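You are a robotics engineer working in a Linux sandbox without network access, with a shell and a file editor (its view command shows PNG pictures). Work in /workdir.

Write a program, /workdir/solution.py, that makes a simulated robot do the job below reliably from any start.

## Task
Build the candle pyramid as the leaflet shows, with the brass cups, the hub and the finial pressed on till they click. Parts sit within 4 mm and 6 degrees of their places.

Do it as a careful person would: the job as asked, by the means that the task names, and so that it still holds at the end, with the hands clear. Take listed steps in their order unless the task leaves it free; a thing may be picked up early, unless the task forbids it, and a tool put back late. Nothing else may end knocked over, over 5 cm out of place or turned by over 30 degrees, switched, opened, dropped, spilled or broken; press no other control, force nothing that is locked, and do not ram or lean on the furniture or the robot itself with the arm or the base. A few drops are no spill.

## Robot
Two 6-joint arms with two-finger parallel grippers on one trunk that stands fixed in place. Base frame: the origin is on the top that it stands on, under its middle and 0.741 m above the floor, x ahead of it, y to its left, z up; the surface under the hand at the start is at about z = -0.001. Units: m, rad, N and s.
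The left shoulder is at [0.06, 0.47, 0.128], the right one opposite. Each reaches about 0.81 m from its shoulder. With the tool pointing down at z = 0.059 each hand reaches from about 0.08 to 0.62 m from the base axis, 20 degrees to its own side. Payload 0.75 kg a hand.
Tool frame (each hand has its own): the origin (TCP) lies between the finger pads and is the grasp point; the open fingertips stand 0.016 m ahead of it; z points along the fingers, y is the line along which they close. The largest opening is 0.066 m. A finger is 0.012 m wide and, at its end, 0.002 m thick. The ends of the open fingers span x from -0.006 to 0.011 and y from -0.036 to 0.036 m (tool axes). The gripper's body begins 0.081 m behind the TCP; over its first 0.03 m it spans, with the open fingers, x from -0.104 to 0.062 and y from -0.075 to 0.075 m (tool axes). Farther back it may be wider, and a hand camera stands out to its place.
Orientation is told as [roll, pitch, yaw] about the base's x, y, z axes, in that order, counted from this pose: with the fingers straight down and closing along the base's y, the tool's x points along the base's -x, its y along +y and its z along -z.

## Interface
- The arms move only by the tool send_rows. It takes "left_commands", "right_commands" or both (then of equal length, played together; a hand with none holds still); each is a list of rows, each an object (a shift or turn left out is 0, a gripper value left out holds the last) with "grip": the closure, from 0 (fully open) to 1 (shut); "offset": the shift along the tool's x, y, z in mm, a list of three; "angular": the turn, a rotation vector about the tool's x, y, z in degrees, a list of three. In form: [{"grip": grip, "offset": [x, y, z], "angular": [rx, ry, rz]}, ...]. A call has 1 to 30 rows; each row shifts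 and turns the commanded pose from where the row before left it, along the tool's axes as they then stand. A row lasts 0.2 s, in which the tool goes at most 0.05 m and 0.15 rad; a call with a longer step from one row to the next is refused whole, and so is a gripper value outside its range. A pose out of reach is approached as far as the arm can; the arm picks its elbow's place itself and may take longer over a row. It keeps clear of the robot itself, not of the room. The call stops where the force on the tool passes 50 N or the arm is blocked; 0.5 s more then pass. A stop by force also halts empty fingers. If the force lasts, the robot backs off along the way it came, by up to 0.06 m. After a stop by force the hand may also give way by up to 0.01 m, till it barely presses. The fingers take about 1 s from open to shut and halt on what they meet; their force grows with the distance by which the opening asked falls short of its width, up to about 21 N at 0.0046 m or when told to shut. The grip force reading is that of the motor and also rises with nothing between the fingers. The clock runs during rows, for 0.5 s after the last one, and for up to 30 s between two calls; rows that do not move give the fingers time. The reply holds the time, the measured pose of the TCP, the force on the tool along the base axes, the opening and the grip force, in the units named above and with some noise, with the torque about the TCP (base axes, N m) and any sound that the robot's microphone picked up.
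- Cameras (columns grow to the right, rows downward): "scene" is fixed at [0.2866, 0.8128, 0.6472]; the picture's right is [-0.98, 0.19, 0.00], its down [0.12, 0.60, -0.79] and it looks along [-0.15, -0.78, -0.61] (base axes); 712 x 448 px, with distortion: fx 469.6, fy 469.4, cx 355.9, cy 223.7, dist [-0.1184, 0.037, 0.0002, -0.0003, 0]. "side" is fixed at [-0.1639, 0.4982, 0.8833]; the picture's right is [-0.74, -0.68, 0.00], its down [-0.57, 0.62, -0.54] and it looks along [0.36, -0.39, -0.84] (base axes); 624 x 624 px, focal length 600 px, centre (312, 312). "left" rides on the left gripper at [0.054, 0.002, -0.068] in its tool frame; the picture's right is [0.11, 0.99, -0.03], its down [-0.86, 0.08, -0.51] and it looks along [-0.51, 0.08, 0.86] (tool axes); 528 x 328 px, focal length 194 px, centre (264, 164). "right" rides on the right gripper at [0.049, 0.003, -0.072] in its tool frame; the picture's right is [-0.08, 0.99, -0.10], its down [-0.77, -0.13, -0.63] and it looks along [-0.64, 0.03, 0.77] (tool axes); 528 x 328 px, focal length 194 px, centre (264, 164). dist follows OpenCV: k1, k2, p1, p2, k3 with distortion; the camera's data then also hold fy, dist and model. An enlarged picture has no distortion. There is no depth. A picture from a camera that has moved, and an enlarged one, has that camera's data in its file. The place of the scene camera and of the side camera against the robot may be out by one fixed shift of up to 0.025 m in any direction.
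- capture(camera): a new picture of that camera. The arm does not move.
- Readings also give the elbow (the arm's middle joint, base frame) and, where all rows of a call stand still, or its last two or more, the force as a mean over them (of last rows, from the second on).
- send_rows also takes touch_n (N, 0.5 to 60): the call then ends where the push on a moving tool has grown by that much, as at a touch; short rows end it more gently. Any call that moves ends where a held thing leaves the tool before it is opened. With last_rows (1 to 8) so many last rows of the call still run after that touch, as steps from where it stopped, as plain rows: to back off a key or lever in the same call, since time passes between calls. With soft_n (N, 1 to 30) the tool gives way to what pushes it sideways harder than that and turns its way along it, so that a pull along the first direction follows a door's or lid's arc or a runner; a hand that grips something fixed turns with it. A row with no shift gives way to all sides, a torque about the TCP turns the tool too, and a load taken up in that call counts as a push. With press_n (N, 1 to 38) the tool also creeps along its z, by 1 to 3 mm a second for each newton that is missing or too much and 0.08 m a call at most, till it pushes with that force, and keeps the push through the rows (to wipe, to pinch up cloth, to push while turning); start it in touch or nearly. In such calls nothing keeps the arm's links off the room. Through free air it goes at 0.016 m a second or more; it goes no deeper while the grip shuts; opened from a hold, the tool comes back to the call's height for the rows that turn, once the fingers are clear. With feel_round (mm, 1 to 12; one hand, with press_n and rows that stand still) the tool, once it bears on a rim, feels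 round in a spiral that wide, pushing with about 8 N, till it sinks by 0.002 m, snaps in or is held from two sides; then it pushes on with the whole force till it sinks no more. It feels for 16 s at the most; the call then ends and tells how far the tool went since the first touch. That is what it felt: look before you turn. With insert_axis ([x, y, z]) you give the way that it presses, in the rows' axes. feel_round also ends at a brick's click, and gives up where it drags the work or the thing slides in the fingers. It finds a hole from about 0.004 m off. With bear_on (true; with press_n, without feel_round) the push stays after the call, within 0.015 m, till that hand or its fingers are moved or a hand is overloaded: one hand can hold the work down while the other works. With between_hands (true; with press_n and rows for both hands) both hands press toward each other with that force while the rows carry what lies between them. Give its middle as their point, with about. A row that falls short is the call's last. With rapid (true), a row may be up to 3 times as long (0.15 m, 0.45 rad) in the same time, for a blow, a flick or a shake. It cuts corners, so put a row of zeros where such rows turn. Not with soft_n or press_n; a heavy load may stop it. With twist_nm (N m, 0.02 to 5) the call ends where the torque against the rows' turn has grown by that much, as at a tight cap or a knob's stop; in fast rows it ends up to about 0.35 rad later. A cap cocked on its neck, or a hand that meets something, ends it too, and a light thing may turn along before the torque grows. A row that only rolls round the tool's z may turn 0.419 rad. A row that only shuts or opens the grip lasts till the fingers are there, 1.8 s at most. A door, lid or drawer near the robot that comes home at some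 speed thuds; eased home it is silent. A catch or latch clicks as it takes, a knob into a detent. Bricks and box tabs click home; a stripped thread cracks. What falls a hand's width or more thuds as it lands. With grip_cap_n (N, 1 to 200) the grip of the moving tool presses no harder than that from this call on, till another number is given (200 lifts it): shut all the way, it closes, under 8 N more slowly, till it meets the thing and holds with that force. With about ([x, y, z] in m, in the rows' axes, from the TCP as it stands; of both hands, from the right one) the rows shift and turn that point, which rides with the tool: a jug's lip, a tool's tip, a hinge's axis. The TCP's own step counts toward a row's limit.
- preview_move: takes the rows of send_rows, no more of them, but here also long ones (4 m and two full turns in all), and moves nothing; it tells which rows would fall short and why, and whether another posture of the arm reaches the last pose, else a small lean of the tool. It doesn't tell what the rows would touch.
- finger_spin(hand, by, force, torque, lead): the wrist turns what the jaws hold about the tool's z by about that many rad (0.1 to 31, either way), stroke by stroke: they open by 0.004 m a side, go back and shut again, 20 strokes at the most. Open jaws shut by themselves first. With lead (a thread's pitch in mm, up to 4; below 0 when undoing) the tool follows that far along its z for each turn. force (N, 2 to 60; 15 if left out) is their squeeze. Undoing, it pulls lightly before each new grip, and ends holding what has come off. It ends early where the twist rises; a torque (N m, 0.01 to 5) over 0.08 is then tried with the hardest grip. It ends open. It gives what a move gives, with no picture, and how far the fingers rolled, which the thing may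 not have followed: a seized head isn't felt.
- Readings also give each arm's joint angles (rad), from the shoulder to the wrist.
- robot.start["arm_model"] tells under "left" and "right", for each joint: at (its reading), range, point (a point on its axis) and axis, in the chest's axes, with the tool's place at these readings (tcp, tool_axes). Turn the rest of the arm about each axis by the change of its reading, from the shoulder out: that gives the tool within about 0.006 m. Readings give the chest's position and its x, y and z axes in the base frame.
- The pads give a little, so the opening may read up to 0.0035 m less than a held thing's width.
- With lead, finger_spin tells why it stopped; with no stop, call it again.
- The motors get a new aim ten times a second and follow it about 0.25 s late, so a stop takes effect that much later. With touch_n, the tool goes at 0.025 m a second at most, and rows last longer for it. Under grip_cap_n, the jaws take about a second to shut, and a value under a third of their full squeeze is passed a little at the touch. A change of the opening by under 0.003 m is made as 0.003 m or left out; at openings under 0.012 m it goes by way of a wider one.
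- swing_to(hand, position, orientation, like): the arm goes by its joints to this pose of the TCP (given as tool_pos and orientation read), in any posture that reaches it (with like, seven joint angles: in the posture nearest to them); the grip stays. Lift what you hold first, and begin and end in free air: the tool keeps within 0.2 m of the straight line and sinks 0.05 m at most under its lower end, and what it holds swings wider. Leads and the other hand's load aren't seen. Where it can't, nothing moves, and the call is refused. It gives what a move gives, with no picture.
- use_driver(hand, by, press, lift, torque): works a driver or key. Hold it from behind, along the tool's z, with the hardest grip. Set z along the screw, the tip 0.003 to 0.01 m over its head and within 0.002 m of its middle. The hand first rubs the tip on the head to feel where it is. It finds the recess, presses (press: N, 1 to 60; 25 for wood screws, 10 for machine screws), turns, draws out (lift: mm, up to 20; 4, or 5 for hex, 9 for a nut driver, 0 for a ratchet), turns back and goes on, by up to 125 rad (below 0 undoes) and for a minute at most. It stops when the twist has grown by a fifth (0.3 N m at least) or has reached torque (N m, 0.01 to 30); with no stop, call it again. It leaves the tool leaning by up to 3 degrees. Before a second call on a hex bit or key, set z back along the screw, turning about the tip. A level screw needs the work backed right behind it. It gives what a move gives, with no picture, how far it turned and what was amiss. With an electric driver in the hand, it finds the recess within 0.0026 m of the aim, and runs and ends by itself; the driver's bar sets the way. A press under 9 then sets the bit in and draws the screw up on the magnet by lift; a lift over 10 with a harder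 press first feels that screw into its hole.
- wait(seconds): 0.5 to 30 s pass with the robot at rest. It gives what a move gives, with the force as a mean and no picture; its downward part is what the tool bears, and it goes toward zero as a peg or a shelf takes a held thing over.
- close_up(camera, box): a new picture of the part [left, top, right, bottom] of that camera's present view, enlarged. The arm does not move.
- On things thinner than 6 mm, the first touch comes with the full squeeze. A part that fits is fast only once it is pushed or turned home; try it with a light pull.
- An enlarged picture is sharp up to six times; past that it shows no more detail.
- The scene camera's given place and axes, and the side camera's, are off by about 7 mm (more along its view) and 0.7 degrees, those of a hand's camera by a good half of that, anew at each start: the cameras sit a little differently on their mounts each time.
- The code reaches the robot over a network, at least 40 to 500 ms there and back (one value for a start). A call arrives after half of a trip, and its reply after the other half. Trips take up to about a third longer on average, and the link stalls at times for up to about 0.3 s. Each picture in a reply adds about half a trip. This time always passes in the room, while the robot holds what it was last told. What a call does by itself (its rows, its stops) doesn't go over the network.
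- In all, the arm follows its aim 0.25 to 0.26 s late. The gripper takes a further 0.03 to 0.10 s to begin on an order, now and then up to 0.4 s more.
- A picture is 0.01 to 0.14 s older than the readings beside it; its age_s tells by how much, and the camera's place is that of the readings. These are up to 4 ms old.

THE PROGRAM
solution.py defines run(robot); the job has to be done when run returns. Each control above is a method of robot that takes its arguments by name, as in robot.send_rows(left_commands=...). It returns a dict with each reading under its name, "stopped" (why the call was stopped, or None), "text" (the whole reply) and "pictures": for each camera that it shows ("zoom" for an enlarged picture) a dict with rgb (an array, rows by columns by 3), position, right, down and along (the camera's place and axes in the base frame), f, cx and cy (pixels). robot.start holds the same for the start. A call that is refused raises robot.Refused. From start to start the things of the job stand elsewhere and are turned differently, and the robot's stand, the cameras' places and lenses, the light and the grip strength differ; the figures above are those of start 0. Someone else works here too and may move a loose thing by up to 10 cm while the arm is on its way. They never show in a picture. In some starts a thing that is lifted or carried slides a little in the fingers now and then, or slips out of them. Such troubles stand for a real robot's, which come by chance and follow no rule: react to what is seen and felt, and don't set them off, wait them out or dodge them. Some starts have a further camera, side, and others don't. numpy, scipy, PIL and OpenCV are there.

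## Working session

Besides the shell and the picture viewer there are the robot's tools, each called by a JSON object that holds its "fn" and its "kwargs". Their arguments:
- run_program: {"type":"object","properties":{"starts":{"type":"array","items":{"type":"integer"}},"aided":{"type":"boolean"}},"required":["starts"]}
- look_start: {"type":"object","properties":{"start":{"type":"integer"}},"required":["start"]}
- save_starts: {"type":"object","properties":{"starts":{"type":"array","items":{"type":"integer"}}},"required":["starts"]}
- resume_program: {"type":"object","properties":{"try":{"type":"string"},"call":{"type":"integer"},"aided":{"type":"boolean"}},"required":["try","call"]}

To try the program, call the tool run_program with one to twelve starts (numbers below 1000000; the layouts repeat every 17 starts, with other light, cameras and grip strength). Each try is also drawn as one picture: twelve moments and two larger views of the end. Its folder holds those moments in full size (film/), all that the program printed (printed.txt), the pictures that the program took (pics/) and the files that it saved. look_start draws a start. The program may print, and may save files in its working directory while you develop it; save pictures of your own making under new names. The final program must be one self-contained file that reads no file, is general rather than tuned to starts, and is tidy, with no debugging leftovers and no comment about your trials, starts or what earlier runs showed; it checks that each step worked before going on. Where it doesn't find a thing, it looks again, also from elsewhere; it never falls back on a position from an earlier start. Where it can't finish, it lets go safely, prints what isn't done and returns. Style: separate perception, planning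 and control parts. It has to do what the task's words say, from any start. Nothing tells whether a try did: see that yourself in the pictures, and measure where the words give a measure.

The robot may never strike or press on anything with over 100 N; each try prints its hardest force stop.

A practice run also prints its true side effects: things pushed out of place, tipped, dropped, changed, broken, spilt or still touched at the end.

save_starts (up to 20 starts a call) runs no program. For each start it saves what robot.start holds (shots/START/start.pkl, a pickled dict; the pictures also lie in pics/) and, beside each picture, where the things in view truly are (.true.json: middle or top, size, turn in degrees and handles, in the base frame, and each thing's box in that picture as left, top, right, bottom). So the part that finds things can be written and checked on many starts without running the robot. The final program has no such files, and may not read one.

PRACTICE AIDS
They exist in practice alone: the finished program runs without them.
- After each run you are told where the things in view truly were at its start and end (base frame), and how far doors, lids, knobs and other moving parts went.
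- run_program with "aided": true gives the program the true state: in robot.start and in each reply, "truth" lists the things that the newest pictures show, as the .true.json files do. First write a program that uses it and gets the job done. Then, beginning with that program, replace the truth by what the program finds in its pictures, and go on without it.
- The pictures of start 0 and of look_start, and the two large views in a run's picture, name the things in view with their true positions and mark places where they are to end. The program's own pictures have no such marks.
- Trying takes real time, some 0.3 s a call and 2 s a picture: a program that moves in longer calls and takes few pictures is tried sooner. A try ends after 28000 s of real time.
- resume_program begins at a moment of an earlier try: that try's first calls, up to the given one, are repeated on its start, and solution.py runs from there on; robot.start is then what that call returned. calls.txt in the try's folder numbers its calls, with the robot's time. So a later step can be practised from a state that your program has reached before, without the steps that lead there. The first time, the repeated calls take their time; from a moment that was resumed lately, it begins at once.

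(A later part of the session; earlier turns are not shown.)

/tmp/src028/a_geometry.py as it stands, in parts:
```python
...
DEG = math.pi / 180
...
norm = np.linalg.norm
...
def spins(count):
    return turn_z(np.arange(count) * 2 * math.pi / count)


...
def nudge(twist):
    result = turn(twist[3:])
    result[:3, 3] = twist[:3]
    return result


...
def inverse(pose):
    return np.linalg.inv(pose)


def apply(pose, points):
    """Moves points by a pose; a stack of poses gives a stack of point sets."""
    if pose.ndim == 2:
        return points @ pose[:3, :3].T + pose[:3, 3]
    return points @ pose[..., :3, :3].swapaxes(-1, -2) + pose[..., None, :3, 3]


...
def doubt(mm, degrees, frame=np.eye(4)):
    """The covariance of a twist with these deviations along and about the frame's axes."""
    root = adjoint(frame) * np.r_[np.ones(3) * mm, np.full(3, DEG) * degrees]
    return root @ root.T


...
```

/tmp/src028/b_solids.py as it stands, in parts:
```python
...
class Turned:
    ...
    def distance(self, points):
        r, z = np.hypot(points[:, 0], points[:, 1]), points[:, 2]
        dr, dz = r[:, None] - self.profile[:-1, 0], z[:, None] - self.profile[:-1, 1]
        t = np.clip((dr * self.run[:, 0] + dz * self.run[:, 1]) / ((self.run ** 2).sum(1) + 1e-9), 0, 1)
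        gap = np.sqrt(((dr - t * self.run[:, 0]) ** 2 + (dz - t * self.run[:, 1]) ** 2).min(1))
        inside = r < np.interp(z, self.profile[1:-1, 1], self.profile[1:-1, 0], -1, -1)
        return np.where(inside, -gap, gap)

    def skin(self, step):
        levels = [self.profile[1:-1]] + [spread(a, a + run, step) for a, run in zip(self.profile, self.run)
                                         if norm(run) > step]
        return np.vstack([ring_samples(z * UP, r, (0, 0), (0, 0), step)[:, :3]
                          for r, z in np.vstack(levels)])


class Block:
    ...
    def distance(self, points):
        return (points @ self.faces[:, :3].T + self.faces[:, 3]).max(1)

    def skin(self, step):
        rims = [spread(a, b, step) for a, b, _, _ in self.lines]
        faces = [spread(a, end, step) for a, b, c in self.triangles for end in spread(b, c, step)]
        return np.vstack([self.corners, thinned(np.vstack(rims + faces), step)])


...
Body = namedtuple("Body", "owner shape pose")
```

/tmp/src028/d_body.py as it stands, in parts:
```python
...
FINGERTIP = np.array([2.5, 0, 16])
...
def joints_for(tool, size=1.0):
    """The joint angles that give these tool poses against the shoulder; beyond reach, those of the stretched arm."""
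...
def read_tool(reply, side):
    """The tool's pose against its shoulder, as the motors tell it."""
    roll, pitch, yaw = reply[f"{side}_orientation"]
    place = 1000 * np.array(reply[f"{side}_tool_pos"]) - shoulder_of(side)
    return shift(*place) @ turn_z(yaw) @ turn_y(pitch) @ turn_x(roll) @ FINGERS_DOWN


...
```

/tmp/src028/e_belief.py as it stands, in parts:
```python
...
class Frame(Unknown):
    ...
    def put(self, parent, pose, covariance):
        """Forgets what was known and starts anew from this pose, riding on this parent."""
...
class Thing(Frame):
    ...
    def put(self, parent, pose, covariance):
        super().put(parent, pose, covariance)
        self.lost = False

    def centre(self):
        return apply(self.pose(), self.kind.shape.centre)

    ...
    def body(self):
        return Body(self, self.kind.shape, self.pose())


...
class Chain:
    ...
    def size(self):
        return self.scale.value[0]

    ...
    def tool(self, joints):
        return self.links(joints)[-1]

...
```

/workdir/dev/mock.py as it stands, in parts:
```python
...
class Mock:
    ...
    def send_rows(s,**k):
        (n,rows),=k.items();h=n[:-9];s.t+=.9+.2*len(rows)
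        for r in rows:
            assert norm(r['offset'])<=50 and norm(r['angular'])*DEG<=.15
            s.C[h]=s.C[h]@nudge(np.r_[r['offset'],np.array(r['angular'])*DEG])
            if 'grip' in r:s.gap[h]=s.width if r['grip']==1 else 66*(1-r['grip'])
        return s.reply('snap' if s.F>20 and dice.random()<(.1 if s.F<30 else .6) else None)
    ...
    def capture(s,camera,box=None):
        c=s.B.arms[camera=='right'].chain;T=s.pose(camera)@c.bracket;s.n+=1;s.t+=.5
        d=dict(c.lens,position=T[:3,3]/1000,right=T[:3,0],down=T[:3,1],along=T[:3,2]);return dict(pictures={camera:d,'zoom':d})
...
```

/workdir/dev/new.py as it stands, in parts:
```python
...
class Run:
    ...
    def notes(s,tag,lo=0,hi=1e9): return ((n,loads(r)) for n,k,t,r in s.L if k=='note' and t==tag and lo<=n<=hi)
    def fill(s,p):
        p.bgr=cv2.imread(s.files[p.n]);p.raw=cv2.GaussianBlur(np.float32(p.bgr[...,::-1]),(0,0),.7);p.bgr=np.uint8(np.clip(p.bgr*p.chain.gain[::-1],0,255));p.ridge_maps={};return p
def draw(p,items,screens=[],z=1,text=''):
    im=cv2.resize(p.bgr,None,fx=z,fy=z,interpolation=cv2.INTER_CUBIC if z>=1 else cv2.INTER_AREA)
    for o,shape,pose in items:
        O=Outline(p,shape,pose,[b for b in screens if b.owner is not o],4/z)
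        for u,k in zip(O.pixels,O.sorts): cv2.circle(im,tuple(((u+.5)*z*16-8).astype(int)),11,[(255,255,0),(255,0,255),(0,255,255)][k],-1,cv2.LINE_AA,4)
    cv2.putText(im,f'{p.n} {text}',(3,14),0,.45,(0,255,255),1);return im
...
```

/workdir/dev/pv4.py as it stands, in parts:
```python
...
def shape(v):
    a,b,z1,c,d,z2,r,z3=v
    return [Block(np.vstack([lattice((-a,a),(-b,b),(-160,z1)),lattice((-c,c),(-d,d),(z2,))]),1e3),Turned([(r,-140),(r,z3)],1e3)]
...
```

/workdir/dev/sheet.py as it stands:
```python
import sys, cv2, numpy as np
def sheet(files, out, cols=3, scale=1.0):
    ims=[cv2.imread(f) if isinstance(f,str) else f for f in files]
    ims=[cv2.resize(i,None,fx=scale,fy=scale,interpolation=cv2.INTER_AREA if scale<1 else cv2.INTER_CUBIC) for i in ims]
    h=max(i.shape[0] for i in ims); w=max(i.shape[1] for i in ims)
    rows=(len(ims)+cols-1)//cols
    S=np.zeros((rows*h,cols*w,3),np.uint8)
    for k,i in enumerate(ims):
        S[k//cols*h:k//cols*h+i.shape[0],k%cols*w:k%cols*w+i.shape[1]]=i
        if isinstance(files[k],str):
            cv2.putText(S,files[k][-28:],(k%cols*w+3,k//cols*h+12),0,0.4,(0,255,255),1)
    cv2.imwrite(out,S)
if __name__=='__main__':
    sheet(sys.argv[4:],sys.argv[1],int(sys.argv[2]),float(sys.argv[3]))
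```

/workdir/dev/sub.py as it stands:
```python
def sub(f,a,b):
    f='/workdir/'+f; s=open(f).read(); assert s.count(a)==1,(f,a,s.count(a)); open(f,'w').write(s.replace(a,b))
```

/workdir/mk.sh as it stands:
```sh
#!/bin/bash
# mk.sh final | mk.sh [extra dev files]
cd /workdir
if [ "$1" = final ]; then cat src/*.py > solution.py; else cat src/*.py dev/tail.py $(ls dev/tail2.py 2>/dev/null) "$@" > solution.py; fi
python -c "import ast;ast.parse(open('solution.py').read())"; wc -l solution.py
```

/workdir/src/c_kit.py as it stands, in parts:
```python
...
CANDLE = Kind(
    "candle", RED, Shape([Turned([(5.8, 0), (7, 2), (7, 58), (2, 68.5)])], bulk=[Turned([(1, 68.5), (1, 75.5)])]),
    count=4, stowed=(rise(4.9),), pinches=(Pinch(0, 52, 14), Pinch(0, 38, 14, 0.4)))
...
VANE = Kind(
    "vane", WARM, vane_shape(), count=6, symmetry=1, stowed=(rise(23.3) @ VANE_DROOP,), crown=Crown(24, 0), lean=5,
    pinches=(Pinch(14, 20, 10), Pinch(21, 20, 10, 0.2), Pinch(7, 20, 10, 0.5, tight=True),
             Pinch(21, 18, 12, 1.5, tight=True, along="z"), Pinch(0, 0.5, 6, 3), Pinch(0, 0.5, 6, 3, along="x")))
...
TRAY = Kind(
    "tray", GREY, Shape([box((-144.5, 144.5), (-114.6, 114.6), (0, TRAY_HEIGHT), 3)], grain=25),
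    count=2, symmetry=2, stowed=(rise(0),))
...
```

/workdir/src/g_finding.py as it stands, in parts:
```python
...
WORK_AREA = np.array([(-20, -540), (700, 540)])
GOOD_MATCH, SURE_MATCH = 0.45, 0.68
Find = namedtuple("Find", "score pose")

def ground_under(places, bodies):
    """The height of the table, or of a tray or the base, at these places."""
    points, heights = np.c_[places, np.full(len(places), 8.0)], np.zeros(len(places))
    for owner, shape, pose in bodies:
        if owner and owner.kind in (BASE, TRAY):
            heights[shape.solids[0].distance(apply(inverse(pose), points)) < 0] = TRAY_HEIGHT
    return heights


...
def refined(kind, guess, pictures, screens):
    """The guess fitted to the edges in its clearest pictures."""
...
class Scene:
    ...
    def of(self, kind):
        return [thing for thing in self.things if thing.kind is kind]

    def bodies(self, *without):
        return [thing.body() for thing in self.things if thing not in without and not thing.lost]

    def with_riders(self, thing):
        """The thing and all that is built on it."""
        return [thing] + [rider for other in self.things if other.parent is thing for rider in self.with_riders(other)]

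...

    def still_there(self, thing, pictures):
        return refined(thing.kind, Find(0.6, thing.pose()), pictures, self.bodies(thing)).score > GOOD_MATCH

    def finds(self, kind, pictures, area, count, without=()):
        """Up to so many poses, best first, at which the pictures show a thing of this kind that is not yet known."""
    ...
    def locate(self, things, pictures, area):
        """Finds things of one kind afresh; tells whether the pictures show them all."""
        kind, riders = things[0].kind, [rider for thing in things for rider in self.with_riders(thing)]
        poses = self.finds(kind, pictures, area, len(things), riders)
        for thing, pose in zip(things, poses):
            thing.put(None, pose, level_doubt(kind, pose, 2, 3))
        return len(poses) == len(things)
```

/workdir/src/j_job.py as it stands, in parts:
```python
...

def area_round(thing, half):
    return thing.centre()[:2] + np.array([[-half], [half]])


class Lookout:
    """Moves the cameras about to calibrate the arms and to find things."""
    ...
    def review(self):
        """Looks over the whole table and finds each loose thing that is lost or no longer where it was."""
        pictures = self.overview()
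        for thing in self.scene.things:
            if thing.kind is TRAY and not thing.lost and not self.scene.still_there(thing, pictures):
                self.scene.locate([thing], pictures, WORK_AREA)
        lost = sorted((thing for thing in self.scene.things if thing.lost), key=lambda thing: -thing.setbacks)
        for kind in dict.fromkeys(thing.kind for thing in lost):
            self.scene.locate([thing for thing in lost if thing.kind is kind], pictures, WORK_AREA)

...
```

View /workdir/view/t6.png

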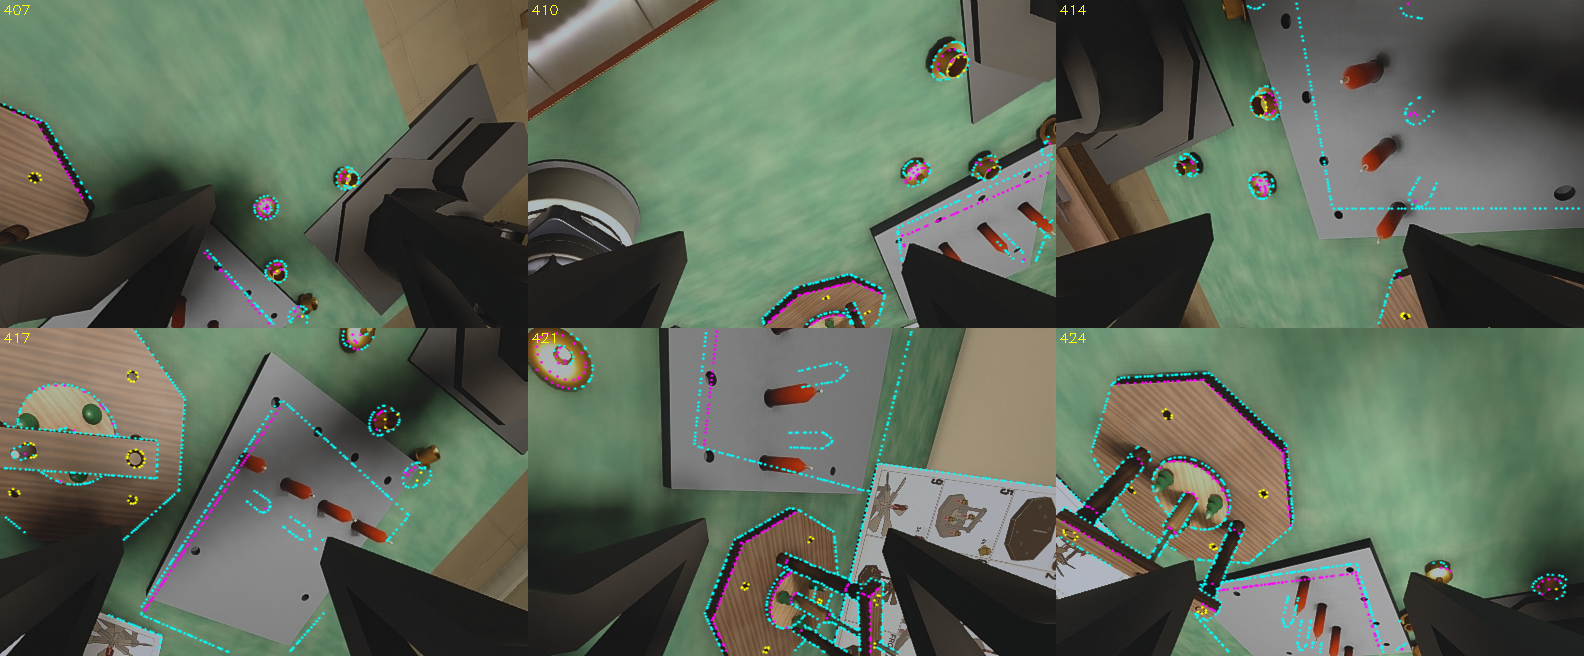

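```bash
cd /workdir/dev && python - <<'E'
from sub import sub
f='src/j_job.py'
sub(f,'''        for thing in self.scene.things:
            if thing.kind is TRAY and not thing.lost and not self.scene.still_there(thing, pictures):
                self.scene.locate([thing], pictures, WORK_AREA)
''','''        for tray in self.scene.of(TRAY):
            if not tray.lost:
                self.scene.follow_tray(tray, pictures)
''')
sub(f,'"""Looks over the whole table and finds each loose thing that is lost or no longer where it was."""','"""Looks over the whole table, and finds the trays and each thing that is lost."""')
a='''def area_round(thing, half):
    return thing.centre()[:2] + np.array([[-half], [half]])


'''
sub(f,a,'')
f='src/g_finding.py'
sub(f,'def ground_under(',a+'def ground_under(')
sub(f,'''    def still_there(self, thing, pictures):
        return refined(thing.kind, Find(0.6, thing.pose()), pictures, self.bodies(thing)).score > GOOD_MATCH

''','')
sub(f,'''        return len(poses) == len(things)
''','''        return len(poses) == len(things)

    def follow_tray(self, tray, pictures):
        """Finds a tray anew; if it has been moved, what it carries has gone along."""
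        cargo = [thing for thing in self.things if thing.kind.pinches and not (thing.parent or thing.lost)
                 and ground_under(thing.centre()[None, :2], [tray.body()])[0]]
        for pose in self.finds(TRAY, pictures, area_round(tray, 120), 1, self.with_riders(tray)):
            move = max((pose @ spin @ inverse(tray.pose()) for spin in spins(2)), key=np.trace)
            if norm(apply(move, tray.skin()) - tray.skin(), axis=1).max() > 8:
                for thing in (tray, *cargo):
                    thing.put(None, move @ thing.pose(), doubt(2, 2))
''')
E
cat > t20.py <<'E'
from new import *
for name in sys.argv[1:]:
  R=Run(name)
  for n,(L,P) in list(R.notes('overview'))[:5]:
    S=L.scene;P=[R.fill(p) for p in P];o=[]
    for t in S.of(TRAY):
        if t.lost:continue
        a=t.skin();S.follow_tray(t,P);o.append(norm(t.skin()-a,axis=1).max().round())
    print(name,n,o,[t.centre().round().tolist() for t in S.of(CANDLE)] if any(o) else '')
E
python t20.py 030_start72 028_start56 028_start74 027_start55 | cut -c1-220
```

```text
030_start72 452 [np.float64(62.0), np.float64(0.0)] [[346.0, 328.0, 41.0], [344.0, 270.0, 40.0], [349.0, 385.0, 41.0], [351.0, 444.0, 40.0]]
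030_start72 747 [np.float64(62.0), np.float64(0.0)] [[347.0, 327.0, 40.0], [344.0, 270.0, 40.0], [349.0, 385.0, 40.0], [351.0, 444.0, 40.0]]
030_start72 842 [np.float64(62.0), np.float64(0.0)] [[309.0, 357.0, 41.0], [345.0, 269.0, 41.0], [349.0, 385.0, 41.0], [352.0, 443.0, 41.0]]
030_start72 934 [np.float64(62.0), np.float64(0.0)] [[468.0, 74.0, 58.0], [312.0, 300.0, 41.0], [349.0, 385.0, 40.0], [351.0, 444.0, 40.0]]
030_start72 1030 [np.float64(61.0), np.float64(0.0)] [[469.0, 74.0, 58.0], [362.0, 34.0, 59.0], [313.0, 418.0, 55.0], [352.0, 444.0, 40.0]]
028_start56 154 [] 
028_start56 209 [np.float64(0.0), np.float64(0.0)] 
028_start56 259 [np.float64(0.0), np.float64(0.0)] 
028_start56 312 [np.float64(0.0), np.float64(0.0)] 
028_start56 363 [np.float64(0.0), np.float64(0.0)] 
028_start74 146 [] 
028_start74 198 [np.float64(0.0), np.float64(0.0)] 
027_start55 148 [] 
027_start55 200 [np.float64(0.0), np.float64(0.0)] 
```

```bash
cd /workdir/dev && python - <<'E'
from new import *
R=Run('028_start74')
C={n:(k,t) for n,k,t,r in R.L if k!='note'}
open('/workdir/solution.py','w').write(f'''
def run(robot):
    robot.capture(camera='right')
    robot.send_rows(**{C[1029][1]!r})
    robot.capture(camera='right')
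    robot.send_rows(**{C[1030][1]!r})
    robot.capture(camera='right')
    rows={C[1031][1]['right_commands']!r}
    for i in (0,2,4):
        robot.send_rows(right_commands=rows[i:i+2])
        robot.capture(camera='right')
''')
E
```

```text
(no output)
```

{"fn": "resume_program", "kwargs": {"try": "028_start74", "call": 1028}}

```text
start 74: the program ran to its end; ended at 1909 s after 11 calls; force stops 0; side effects: none; picture: runs/031_start74/film.png
truly, at the start (base frame, m): pyramid base middle [0.386, 0.055, 0.025], turned -76.0 degrees; turntable middle [0.383, 0.315, 0.084], turned 153.0 degrees; turned pillar middle [0.383, 0.414, 0.069], turned -85.0 degrees; turned pillar middle [0.386, 0.237, 0.069], turned 63.0 degrees; cross beam middle [0.215, -0.207, 0.009], turned 133.0 degrees; slim red candle middle [0.266, 0.412, 0.035], turned 73.0 degrees; slim red candle middle [0.267, 0.353, 0.035], turned 128.0 degrees; slim red candle middle [0.268, 0.294, 0.035], turned 119.0 degrees; slim red candle middle [0.269, 0.235, 0.035], turned -170.0 degrees; wooden vane middle [0.399, -0.129, 0.029], turned 103.0 degrees; wooden vane middle [0.428, -0.251, 0.029], turned -77.0 degrees; wooden vane middle [0.452, -0.117, 0.029], turned 103.0 degrees; wooden vane middle [0.48, -0.239, 0.029], turned -77.0 degrees; wooden vane middle [0.504, -0.105, 0.029], turned 103.0 degrees; wooden vane middle [0.532, -0.227, 0.029], turned -77.0 degrees; brass candle cup middle [0.156, 0.25, 0.006], turned 78.0 degrees
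truly, at the end (base frame, m): pyramid base middle [0.385, 0.055, 0.025], turned -76.0 degrees; turntable middle [0.385, 0.055, 0.089], turned 93.0 degrees; turned pillar middle [0.4, -0.003, 0.069], turned -56.0 degrees; turned pillar middle [0.37, 0.115, 0.069], turned -118.0 degrees; cross beam middle [0.385, 0.056, 0.133], turned 104.0 degrees; slim red candle middle [0.427, 0.124, 0.052], turned -153.0 degrees; slim red candle middle [0.316, 0.097, 0.052], turned -53.0 degrees; slim red candle middle [0.454, 0.014, 0.052], turned -166.0 degrees; slim red candle middle [0.344, -0.014, 0.052], turned -110.0 degrees; wooden vane middle [0.184, 0.115, -0.001], turned 132.0 degrees; wooden vane middle [0.352, 0.002, 0.168], turned -121.0 degrees; wooden vane middle [0.451, -0.118, 0.029], turned 103.0 degrees; wooden vane middle [0.417, 0.109, 0.168], turned 59.0 degrees; wooden vane middle [0.503, -0.105, 0.029], turned 103.0 degrees; wooden vane middle [0.531, -0.228, 0.029], turned -77.0 degrees; brass candle cup middle [0.344, -0.013, 0.015], turned 92.0 degrees
```

```bash
cd /workdir && ./mk.sh; cd dev && python - <<'E'
from new import *
F=sorted(glob.glob('../runs/031_start74/pics/*right.png'),key=lambda x:int(x.split('/')[-1].split('_')[0]))[-6:]
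sheet([cv2.imread(f) for f in F],'/workdir/view/t6.png',3,1)
R=Run('028_start74')
for n,(S,th,P,q) in R.notes('observed',1038,1038):print(th.centre()/S.chains[0].size,math.atan2(th.pose()[1,0],th.pose()[0,0])/DEG)
C={n:(k,t,r) for n,k,t,r in R.L if k!='note'}
c=S.chains[1];T=read_tool(C[1030][2],'right')
for r in C[1031][1]['right_commands'][:12]:
    T=T@nudge(np.r_[r['offset'],np.array(r['angular'])*DEG]);j=joints_for(T)
    print(apply(c.tool(j),FINGERTIP).round(),min(VANE.shape.distance(apply(inverse(th.pose())@p,sh.skin)).min() for _,sh,p in c.bodies(j,23)[:3]).round())
E
```

```text
2429 solution.py
[182.49 116.23   5.86] 132.1147509684885
[194.  91.  46.] 22.0
[194.  91.  52.] 27.0
[194.  91.  63.] 37.0
[192.  91.  82.] 54.0
[192.  91. 113.] 81.0
[192.  91. 135.] 100.0
[192.  90. 158.] 120.0
[192.  90. 184.] 142.0
[201.  85. 194.] 148.0
[209.  75. 191.] 144.0
[222.  63. 196.] 145.0
[240.  44. 203.] 146.0
```

View /workdir/view/t6.png

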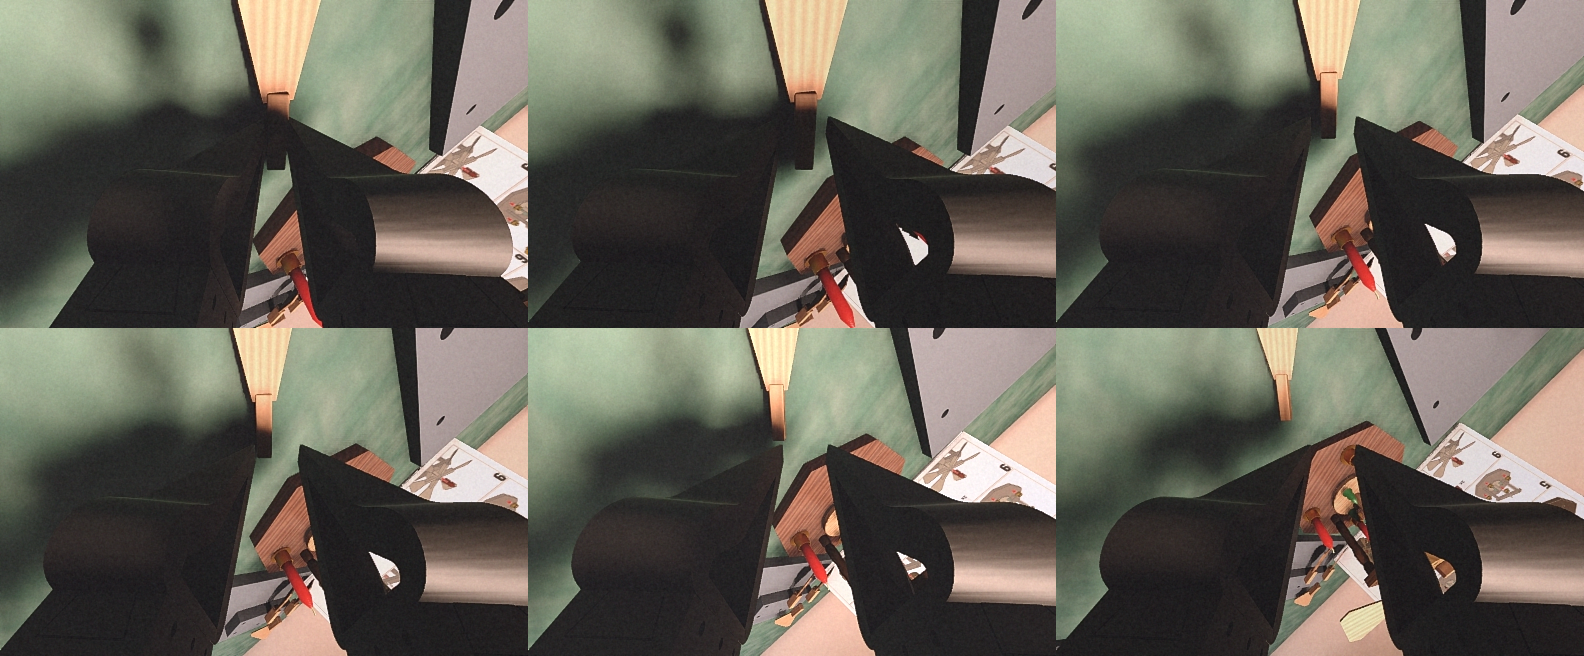

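```bash
cd /workdir/dev && python - <<'E'
from new import *
R=Run('028_start74')
for n,(S2,th2,P2,q) in R.notes('observed',1054,1054):pass
for n,(S,th,P,q) in R.notes('observed',1038,1038):pass
C={n:(k,t,r) for n,k,t,r in R.L if k!='note'}
for n,side in ((1031,'right'),(1034,'left'),(1037,'left')):
  c=S.chains[side=='right'];T=read_tool(C[n-1][2],side);o=[]
  for r in C[n][1][side+'_commands']:
    T=T@nudge(np.r_[r['offset'],np.array(r['angular'])*DEG]);j=joints_for(T)
    o.append(int(min(VANE.shape.distance(apply(inverse(th.pose())@p,sh.skin)).min() for _,sh,p in c.bodies(j,66)[:3])))
  print(n,o,C[n][2].get('heard'))
ims=[]
for p in P:
    R.fill(p);ims.append(draw(p,[Body(th,VANE.shape,th.pose()),Body(th,VANE.shape,th2.pose())],[],600/p.size[0]))
sheet(ims,'/workdir/view/t6.png',2,1)
E
```

```text
1031 [21, 26, 30, 47, 77, 99, 119, 142, 147, 143, 144, 145, 147, 152, 177, 204, 230, 258, 279, 295, 318, 335, 348, 357, 363, 365, 366, 366, 367, 367] None
1034 [275, 272, 268, 260, 248, 227, 206, 186, 167, 147, 129, 110, 93, 75, 51, 35, 35, 37, 38, 38, 37, 36, 36] None
1037 [34, 33, 33, 32, 31, 31, 30, 30, 31, 31, 30, 29, 28, 28, 29, 30, 30, 29, 29, 28, 28, 28, 28, 28] None
```

View /workdir/view/t6.png

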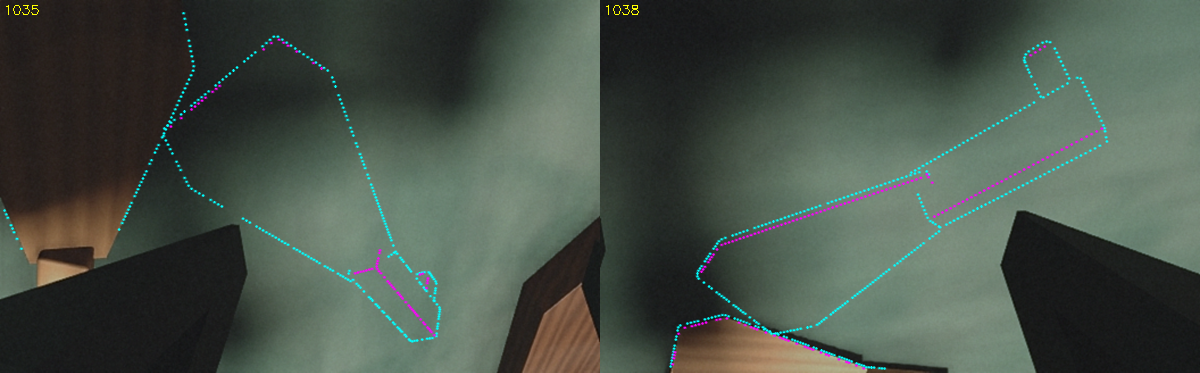

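```bash
cd /workdir/dev && python - <<'E'
from new import *
R=Run('028_start74')
C={n:(k,t) for n,k,t,r in R.L if k!='note'}
s='def run(robot):\n'
for n in range(1029,1034): s+=f'    robot.{C[n][0]}(**{C[n][1]!r})\n'
s+=f"    rows={C[1034][1]['left_commands']!r}\n    robot.send_rows(left_commands=rows[:13])\n    robot.capture(camera='left')\n"
s+="    for r in rows[13:18]:\n        print(robot.send_rows(left_commands=[r])['left_tool_pos'])\n        robot.capture(camera='left')\n"
open('/workdir/solution.py','w').write(s)
E
```

```text
(no output)
```

{"fn": "resume_program", "kwargs": {"try": "028_start74", "call": 1028}}

```text
start 74: the program ran to its end; ended at 1922 s after 17 calls; force stops 0; side effects: none; picture: runs/032_start74/film.png
truly, at the start (base frame, m): pyramid base middle [0.386, 0.055, 0.025], turned -76.0 degrees; turntable middle [0.383, 0.315, 0.084], turned 153.0 degrees; turned pillar middle [0.383, 0.414, 0.069], turned -85.0 degrees; turned pillar middle [0.386, 0.237, 0.069], turned 63.0 degrees; cross beam middle [0.215, -0.207, 0.009], turned 133.0 degrees; slim red candle middle [0.266, 0.412, 0.035], turned 73.0 degrees; slim red candle middle [0.267, 0.353, 0.035], turned 128.0 degrees; slim red candle middle [0.268, 0.294, 0.035], turned 119.0 degrees; slim red candle middle [0.269, 0.235, 0.035], turned -170.0 degrees; wooden vane middle [0.399, -0.129, 0.029], turned 103.0 degrees; wooden vane middle [0.428, -0.251, 0.029], turned -77.0 degrees; wooden vane middle [0.452, -0.117, 0.029], turned 103.0 degrees; wooden vane middle [0.48, -0.239, 0.029], turned -77.0 degrees; wooden vane middle [0.504, -0.105, 0.029], turned 103.0 degrees; wooden vane middle [0.532, -0.227, 0.029], turned -77.0 degrees;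 brass candle cup middle [0.156, 0.25, 0.006], turned 78.0 degrees
truly, at the end (base frame, m): pyramid base middle [0.385, 0.055, 0.025], turned -76.0 degrees; turntable middle [0.385, 0.055, 0.089], turned 93.0 degrees; turned pillar middle [0.4, -0.003, 0.069], turned -56.0 degrees; turned pillar middle [0.37, 0.115, 0.069], turned -118.0 degrees; cross beam middle [0.385, 0.056, 0.133], turned 104.0 degrees; slim red candle middle [0.427, 0.124, 0.052], turned -153.0 degrees; slim red candle middle [0.316, 0.097, 0.052], turned -53.0 degrees; slim red candle middle [0.454, 0.014, 0.052], turned -166.0 degrees; slim red candle middle [0.344, -0.014, 0.052], turned -110.0 degrees; wooden vane middle [0.115, 0.123, 0.003], turned 76.0 degrees; wooden vane middle [0.352, 0.002, 0.168], turned -121.0 degrees; wooden vane middle [0.451, -0.118, 0.029], turned 103.0 degrees; wooden vane middle [0.417, 0.109, 0.168], turned 59.0 degrees; wooden vane middle [0.503, -0.105, 0.029], turned 103.0 degrees; wooden vane middle [0.531, -0.228, 0.029], turned -77.0 degrees; brass candle cup middle [0.344, -0.013, 0.015], turned 92.0 degrees
[0.2414, 0.1835, 0.1167]
[0.2179, 0.1636, 0.0991]
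[0.2014, 0.1533, 0.088]
[0.1899, 0.147, 0.0796]
[0.1804, 0.1427, 0.0756]
```

```bash
cd /workdir && ./mk.sh; cd dev && python - <<'E'
from new import *
F=sorted(glob.glob('../runs/032_start74/pics/*left.png'),key=lambda x:int(x.split('/')[-1].split('_')[0]))[-6:]
sheet([cv2.imread(f) for f in F],'/workdir/view/t6.png',3,1)
E
```

```text
2429 solution.py
```

View /workdir/view/t6.png

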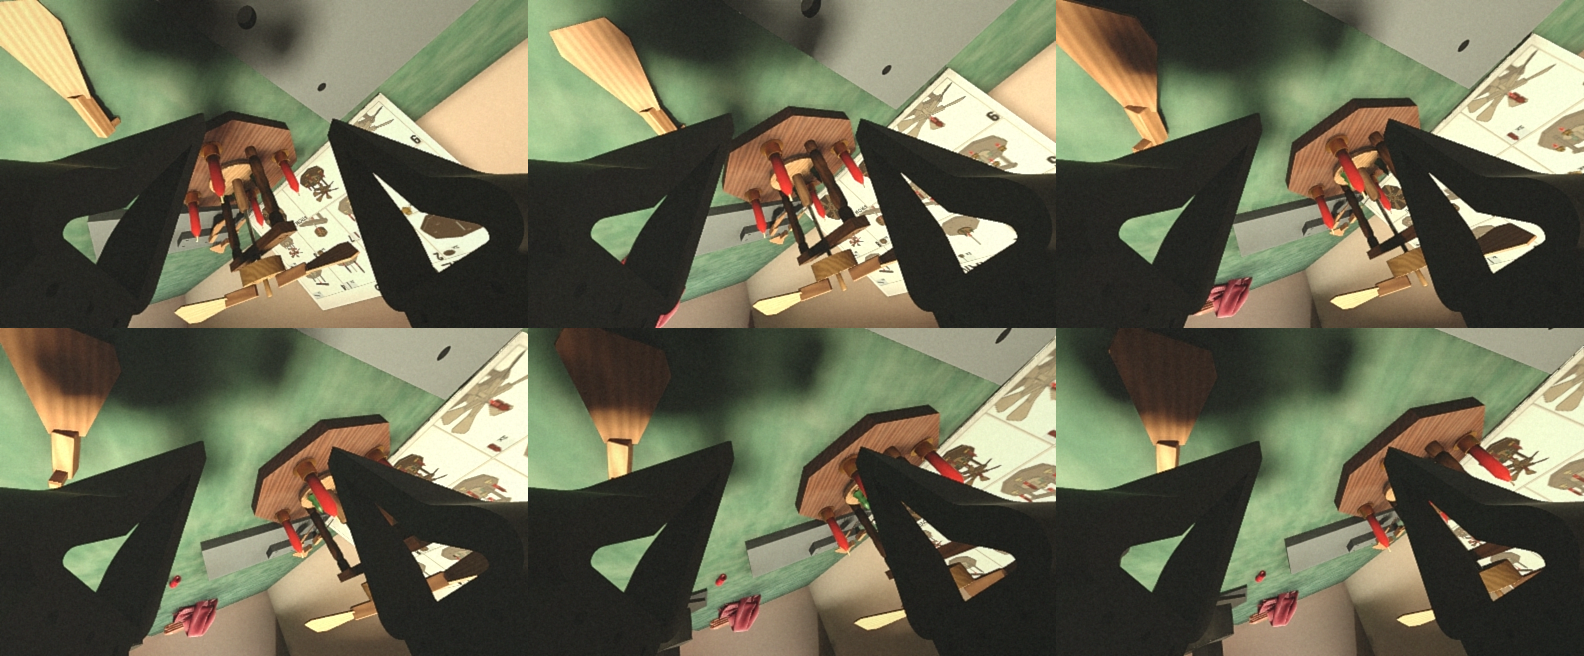

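```bash
cd /workdir; cat mk.sh; wc -l src/*.py; ls dev; ls
```

```text
#!/bin/bash
# mk.sh final | mk.sh [extra dev files]
cd /workdir
if [ "$1" = final ]; then cat src/*.py > solution.py; else cat src/*.py dev/tail.py $(ls dev/tail2.py 2>/dev/null) "$@" > solution.py; fi
python -c "import ast;ast.parse(open('solution.py').read())"; wc -l solution.py
   150 src/a_geometry.py
   173 src/b_solids.py
   156 src/c_kit.py
    91 src/d_body.py
   199 src/e_belief.py
   221 src/f_pictures.py
   262 src/g_finding.py
   388 src/h_planning.py
   173 src/i_control.py
   171 src/j_job.py
   303 src/k_build.py
  2287 total
an2.py
an3.py
an4.py
cal0.py
calfit.py
carm.py
col.py
colt.py
d0.py
d1.py
d2.py
d29.py
d3.py
d4.py
d5.py
d6.py
d7.py
d8.py
dbg.sh
done.py
ent.py
exp1.py
exp2.py
exp3.py
exp4.py
exp5.py
exp6.py
exp7.py
fit0.py
fit_005_start2.pkl
fit_006_start0.pkl
fit_006_start3.pkl
fric.py
hand.py
kin.py
leaf.py
lib.py
lim.py
m2.py
mkcal.py
mock.py
new.py
noway.py
old
pf1.py
pf2.py
pf3.py
pf4.py
pfit.py
pl.py
prof.py
prof2.py
pv.py
pv2.py
pv3.py
pv4.py
pv5.py
pv6.py
rect.py
res.py
savescenes.py
scenes
sheet.py
sub.py
sv.py
t.py
t10.py
t11.py
t12.py
t13.py
t14.py
t15.py
t16.py
t17.py
t18.py
t19.py
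t2.py
t20.py
t3.py
t4.py
t5.py
t6.py
t7.py
t8.py
t9.py
tail.py
tail2.py
why.py
dev
mk.sh
pics
runs
shots
solution.py
src
start0
view
```

```bash
cd /workdir/dev; ls scenes* 2>/dev/null | head -80; sed -n 1,40p mock.py
```

```text
0.pkl
1.pkl
17.pkl
2.pkl
21.pkl
23.pkl
25.pkl
26.pkl
27.pkl
28.pkl
3.pkl
30.pkl
31.pkl
32.pkl
33.pkl
34.pkl
35.pkl
36.pkl
37.pkl
38.pkl
39.pkl
4.pkl
40.pkl
41.pkl
42.pkl
43.pkl
44.pkl
45.pkl
46.pkl
47.pkl
48.pkl
49.pkl
5.pkl
50.pkl
51.pkl
52.pkl
53.pkl
54.pkl
55.pkl
57.pkl
58.pkl
59.pkl
6.pkl
61.pkl
62.pkl
63.pkl
64.pkl
65.pkl
67.pkl
7.pkl
72.pkl
74.pkl
76.pkl
8.pkl
84.pkl
"""mock.py LAYOUT...: whole build with a kinematic robot and perfect sight"""
from new import *
import new,time,traceback
class Refused(Exception):pass
class Mock:
    Refused=Refused
    def __init__(s,B):
        s.B=B;s.C={a.side:link_poses(a.chain.joints-sag(a.chain.joints))[-1] for a in B.arms};s.gap=dict(left=66,right=66);s.n=0;s.t=0;s.width=0;s.floor=None;s.F=0
    def pose(s,h):
        j=joints_for(s.C[h]);return shift(*shoulder_of(h))@link_poses(j+sag(j))[-1]
    def reply(s,heard=None):
        r=dict(stopped=None,heard=heard,text='');s.n+=1
        for h in SIDES:
            T=s.pose(h);r[h+'_tool_pos']=T[:3,3]/1000;r[h+'_orientation']=Rotation.from_matrix((T@FINGERS_DOWN)[:3,:3]).as_euler('xyz');r[h+'_finger_gap']=s.gap[h]/1000;r[h+'_contact_force']=[0,0,0]
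        return r
    def send_rows(s,**k):
        (n,rows),=k.items();h=n[:-9];s.t+=.9+.2*len(rows)
        for r in rows:
            assert norm(r['offset'])<=50 and norm(r['angular'])*DEG<=.15
            s.C[h]=s.C[h]@nudge(np.r_[r['offset'],np.array(r['angular'])*DEG])
            if 'grip' in r:s.gap[h]=s.width if r['grip']==1 else 66*(1-r['grip'])
        return s.reply('snap' if s.F>20 and dice.random()<(.1 if s.F<30 else .6) else None)
    def swing_to(s,hand,position,orientation,like):
        s.C[hand]=read_tool({hand+'_orientation':orientation,hand+'_tool_pos':position},hand);s.t+=1;return s.reply()
    def capture(s,camera,box=None):
        c=s.B.arms[camera=='right'].chain;T=s.pose(camera)@c.bracket;s.n+=1;s.t+=.5
        d=dict(c.lens,position=T[:3,3]/1000,right=T[:3,0],down=T[:3,1],along=T[:3,2]);return dict(pictures={camera:d,'zoom':d})
    close_up=capture
new.FRICTION_LEAD=FRICTION_LEAD*0
Scene.observe=lambda s,t,p:.9
Scene.spread=lambda s,a,b:dice.uniform(.4,.9)
Scene.respin=lambda *a:None
@new._wrap(Builder,'pick')
def _(f,s,part,arm,m): M.width=m.pinch.width/arm.chain.size-1;return f(s,part,arm,m)
@new._wrap(Arm,'sink')
def _(f,s,t,p,st,lim=TOUCH,**k): M.F=lim;r=f(s,t,p,st,lim,**k);M.F=0;return r
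@new._wrap(Builder,'stamp')
def _(f,s,part,seat): a=f(s,part,seat);o.append('[%s%d]'%(a.side[0],angle_between(a.chain.pose()[:3,2],-UP)/DEG));return a
@new._wrap(Builder,'fit_in')
def _(f,s,part,arm,*a): o.append(part.kind.name[:3]+arm.side[0].upper());return f(s,part,arm,*a)
```

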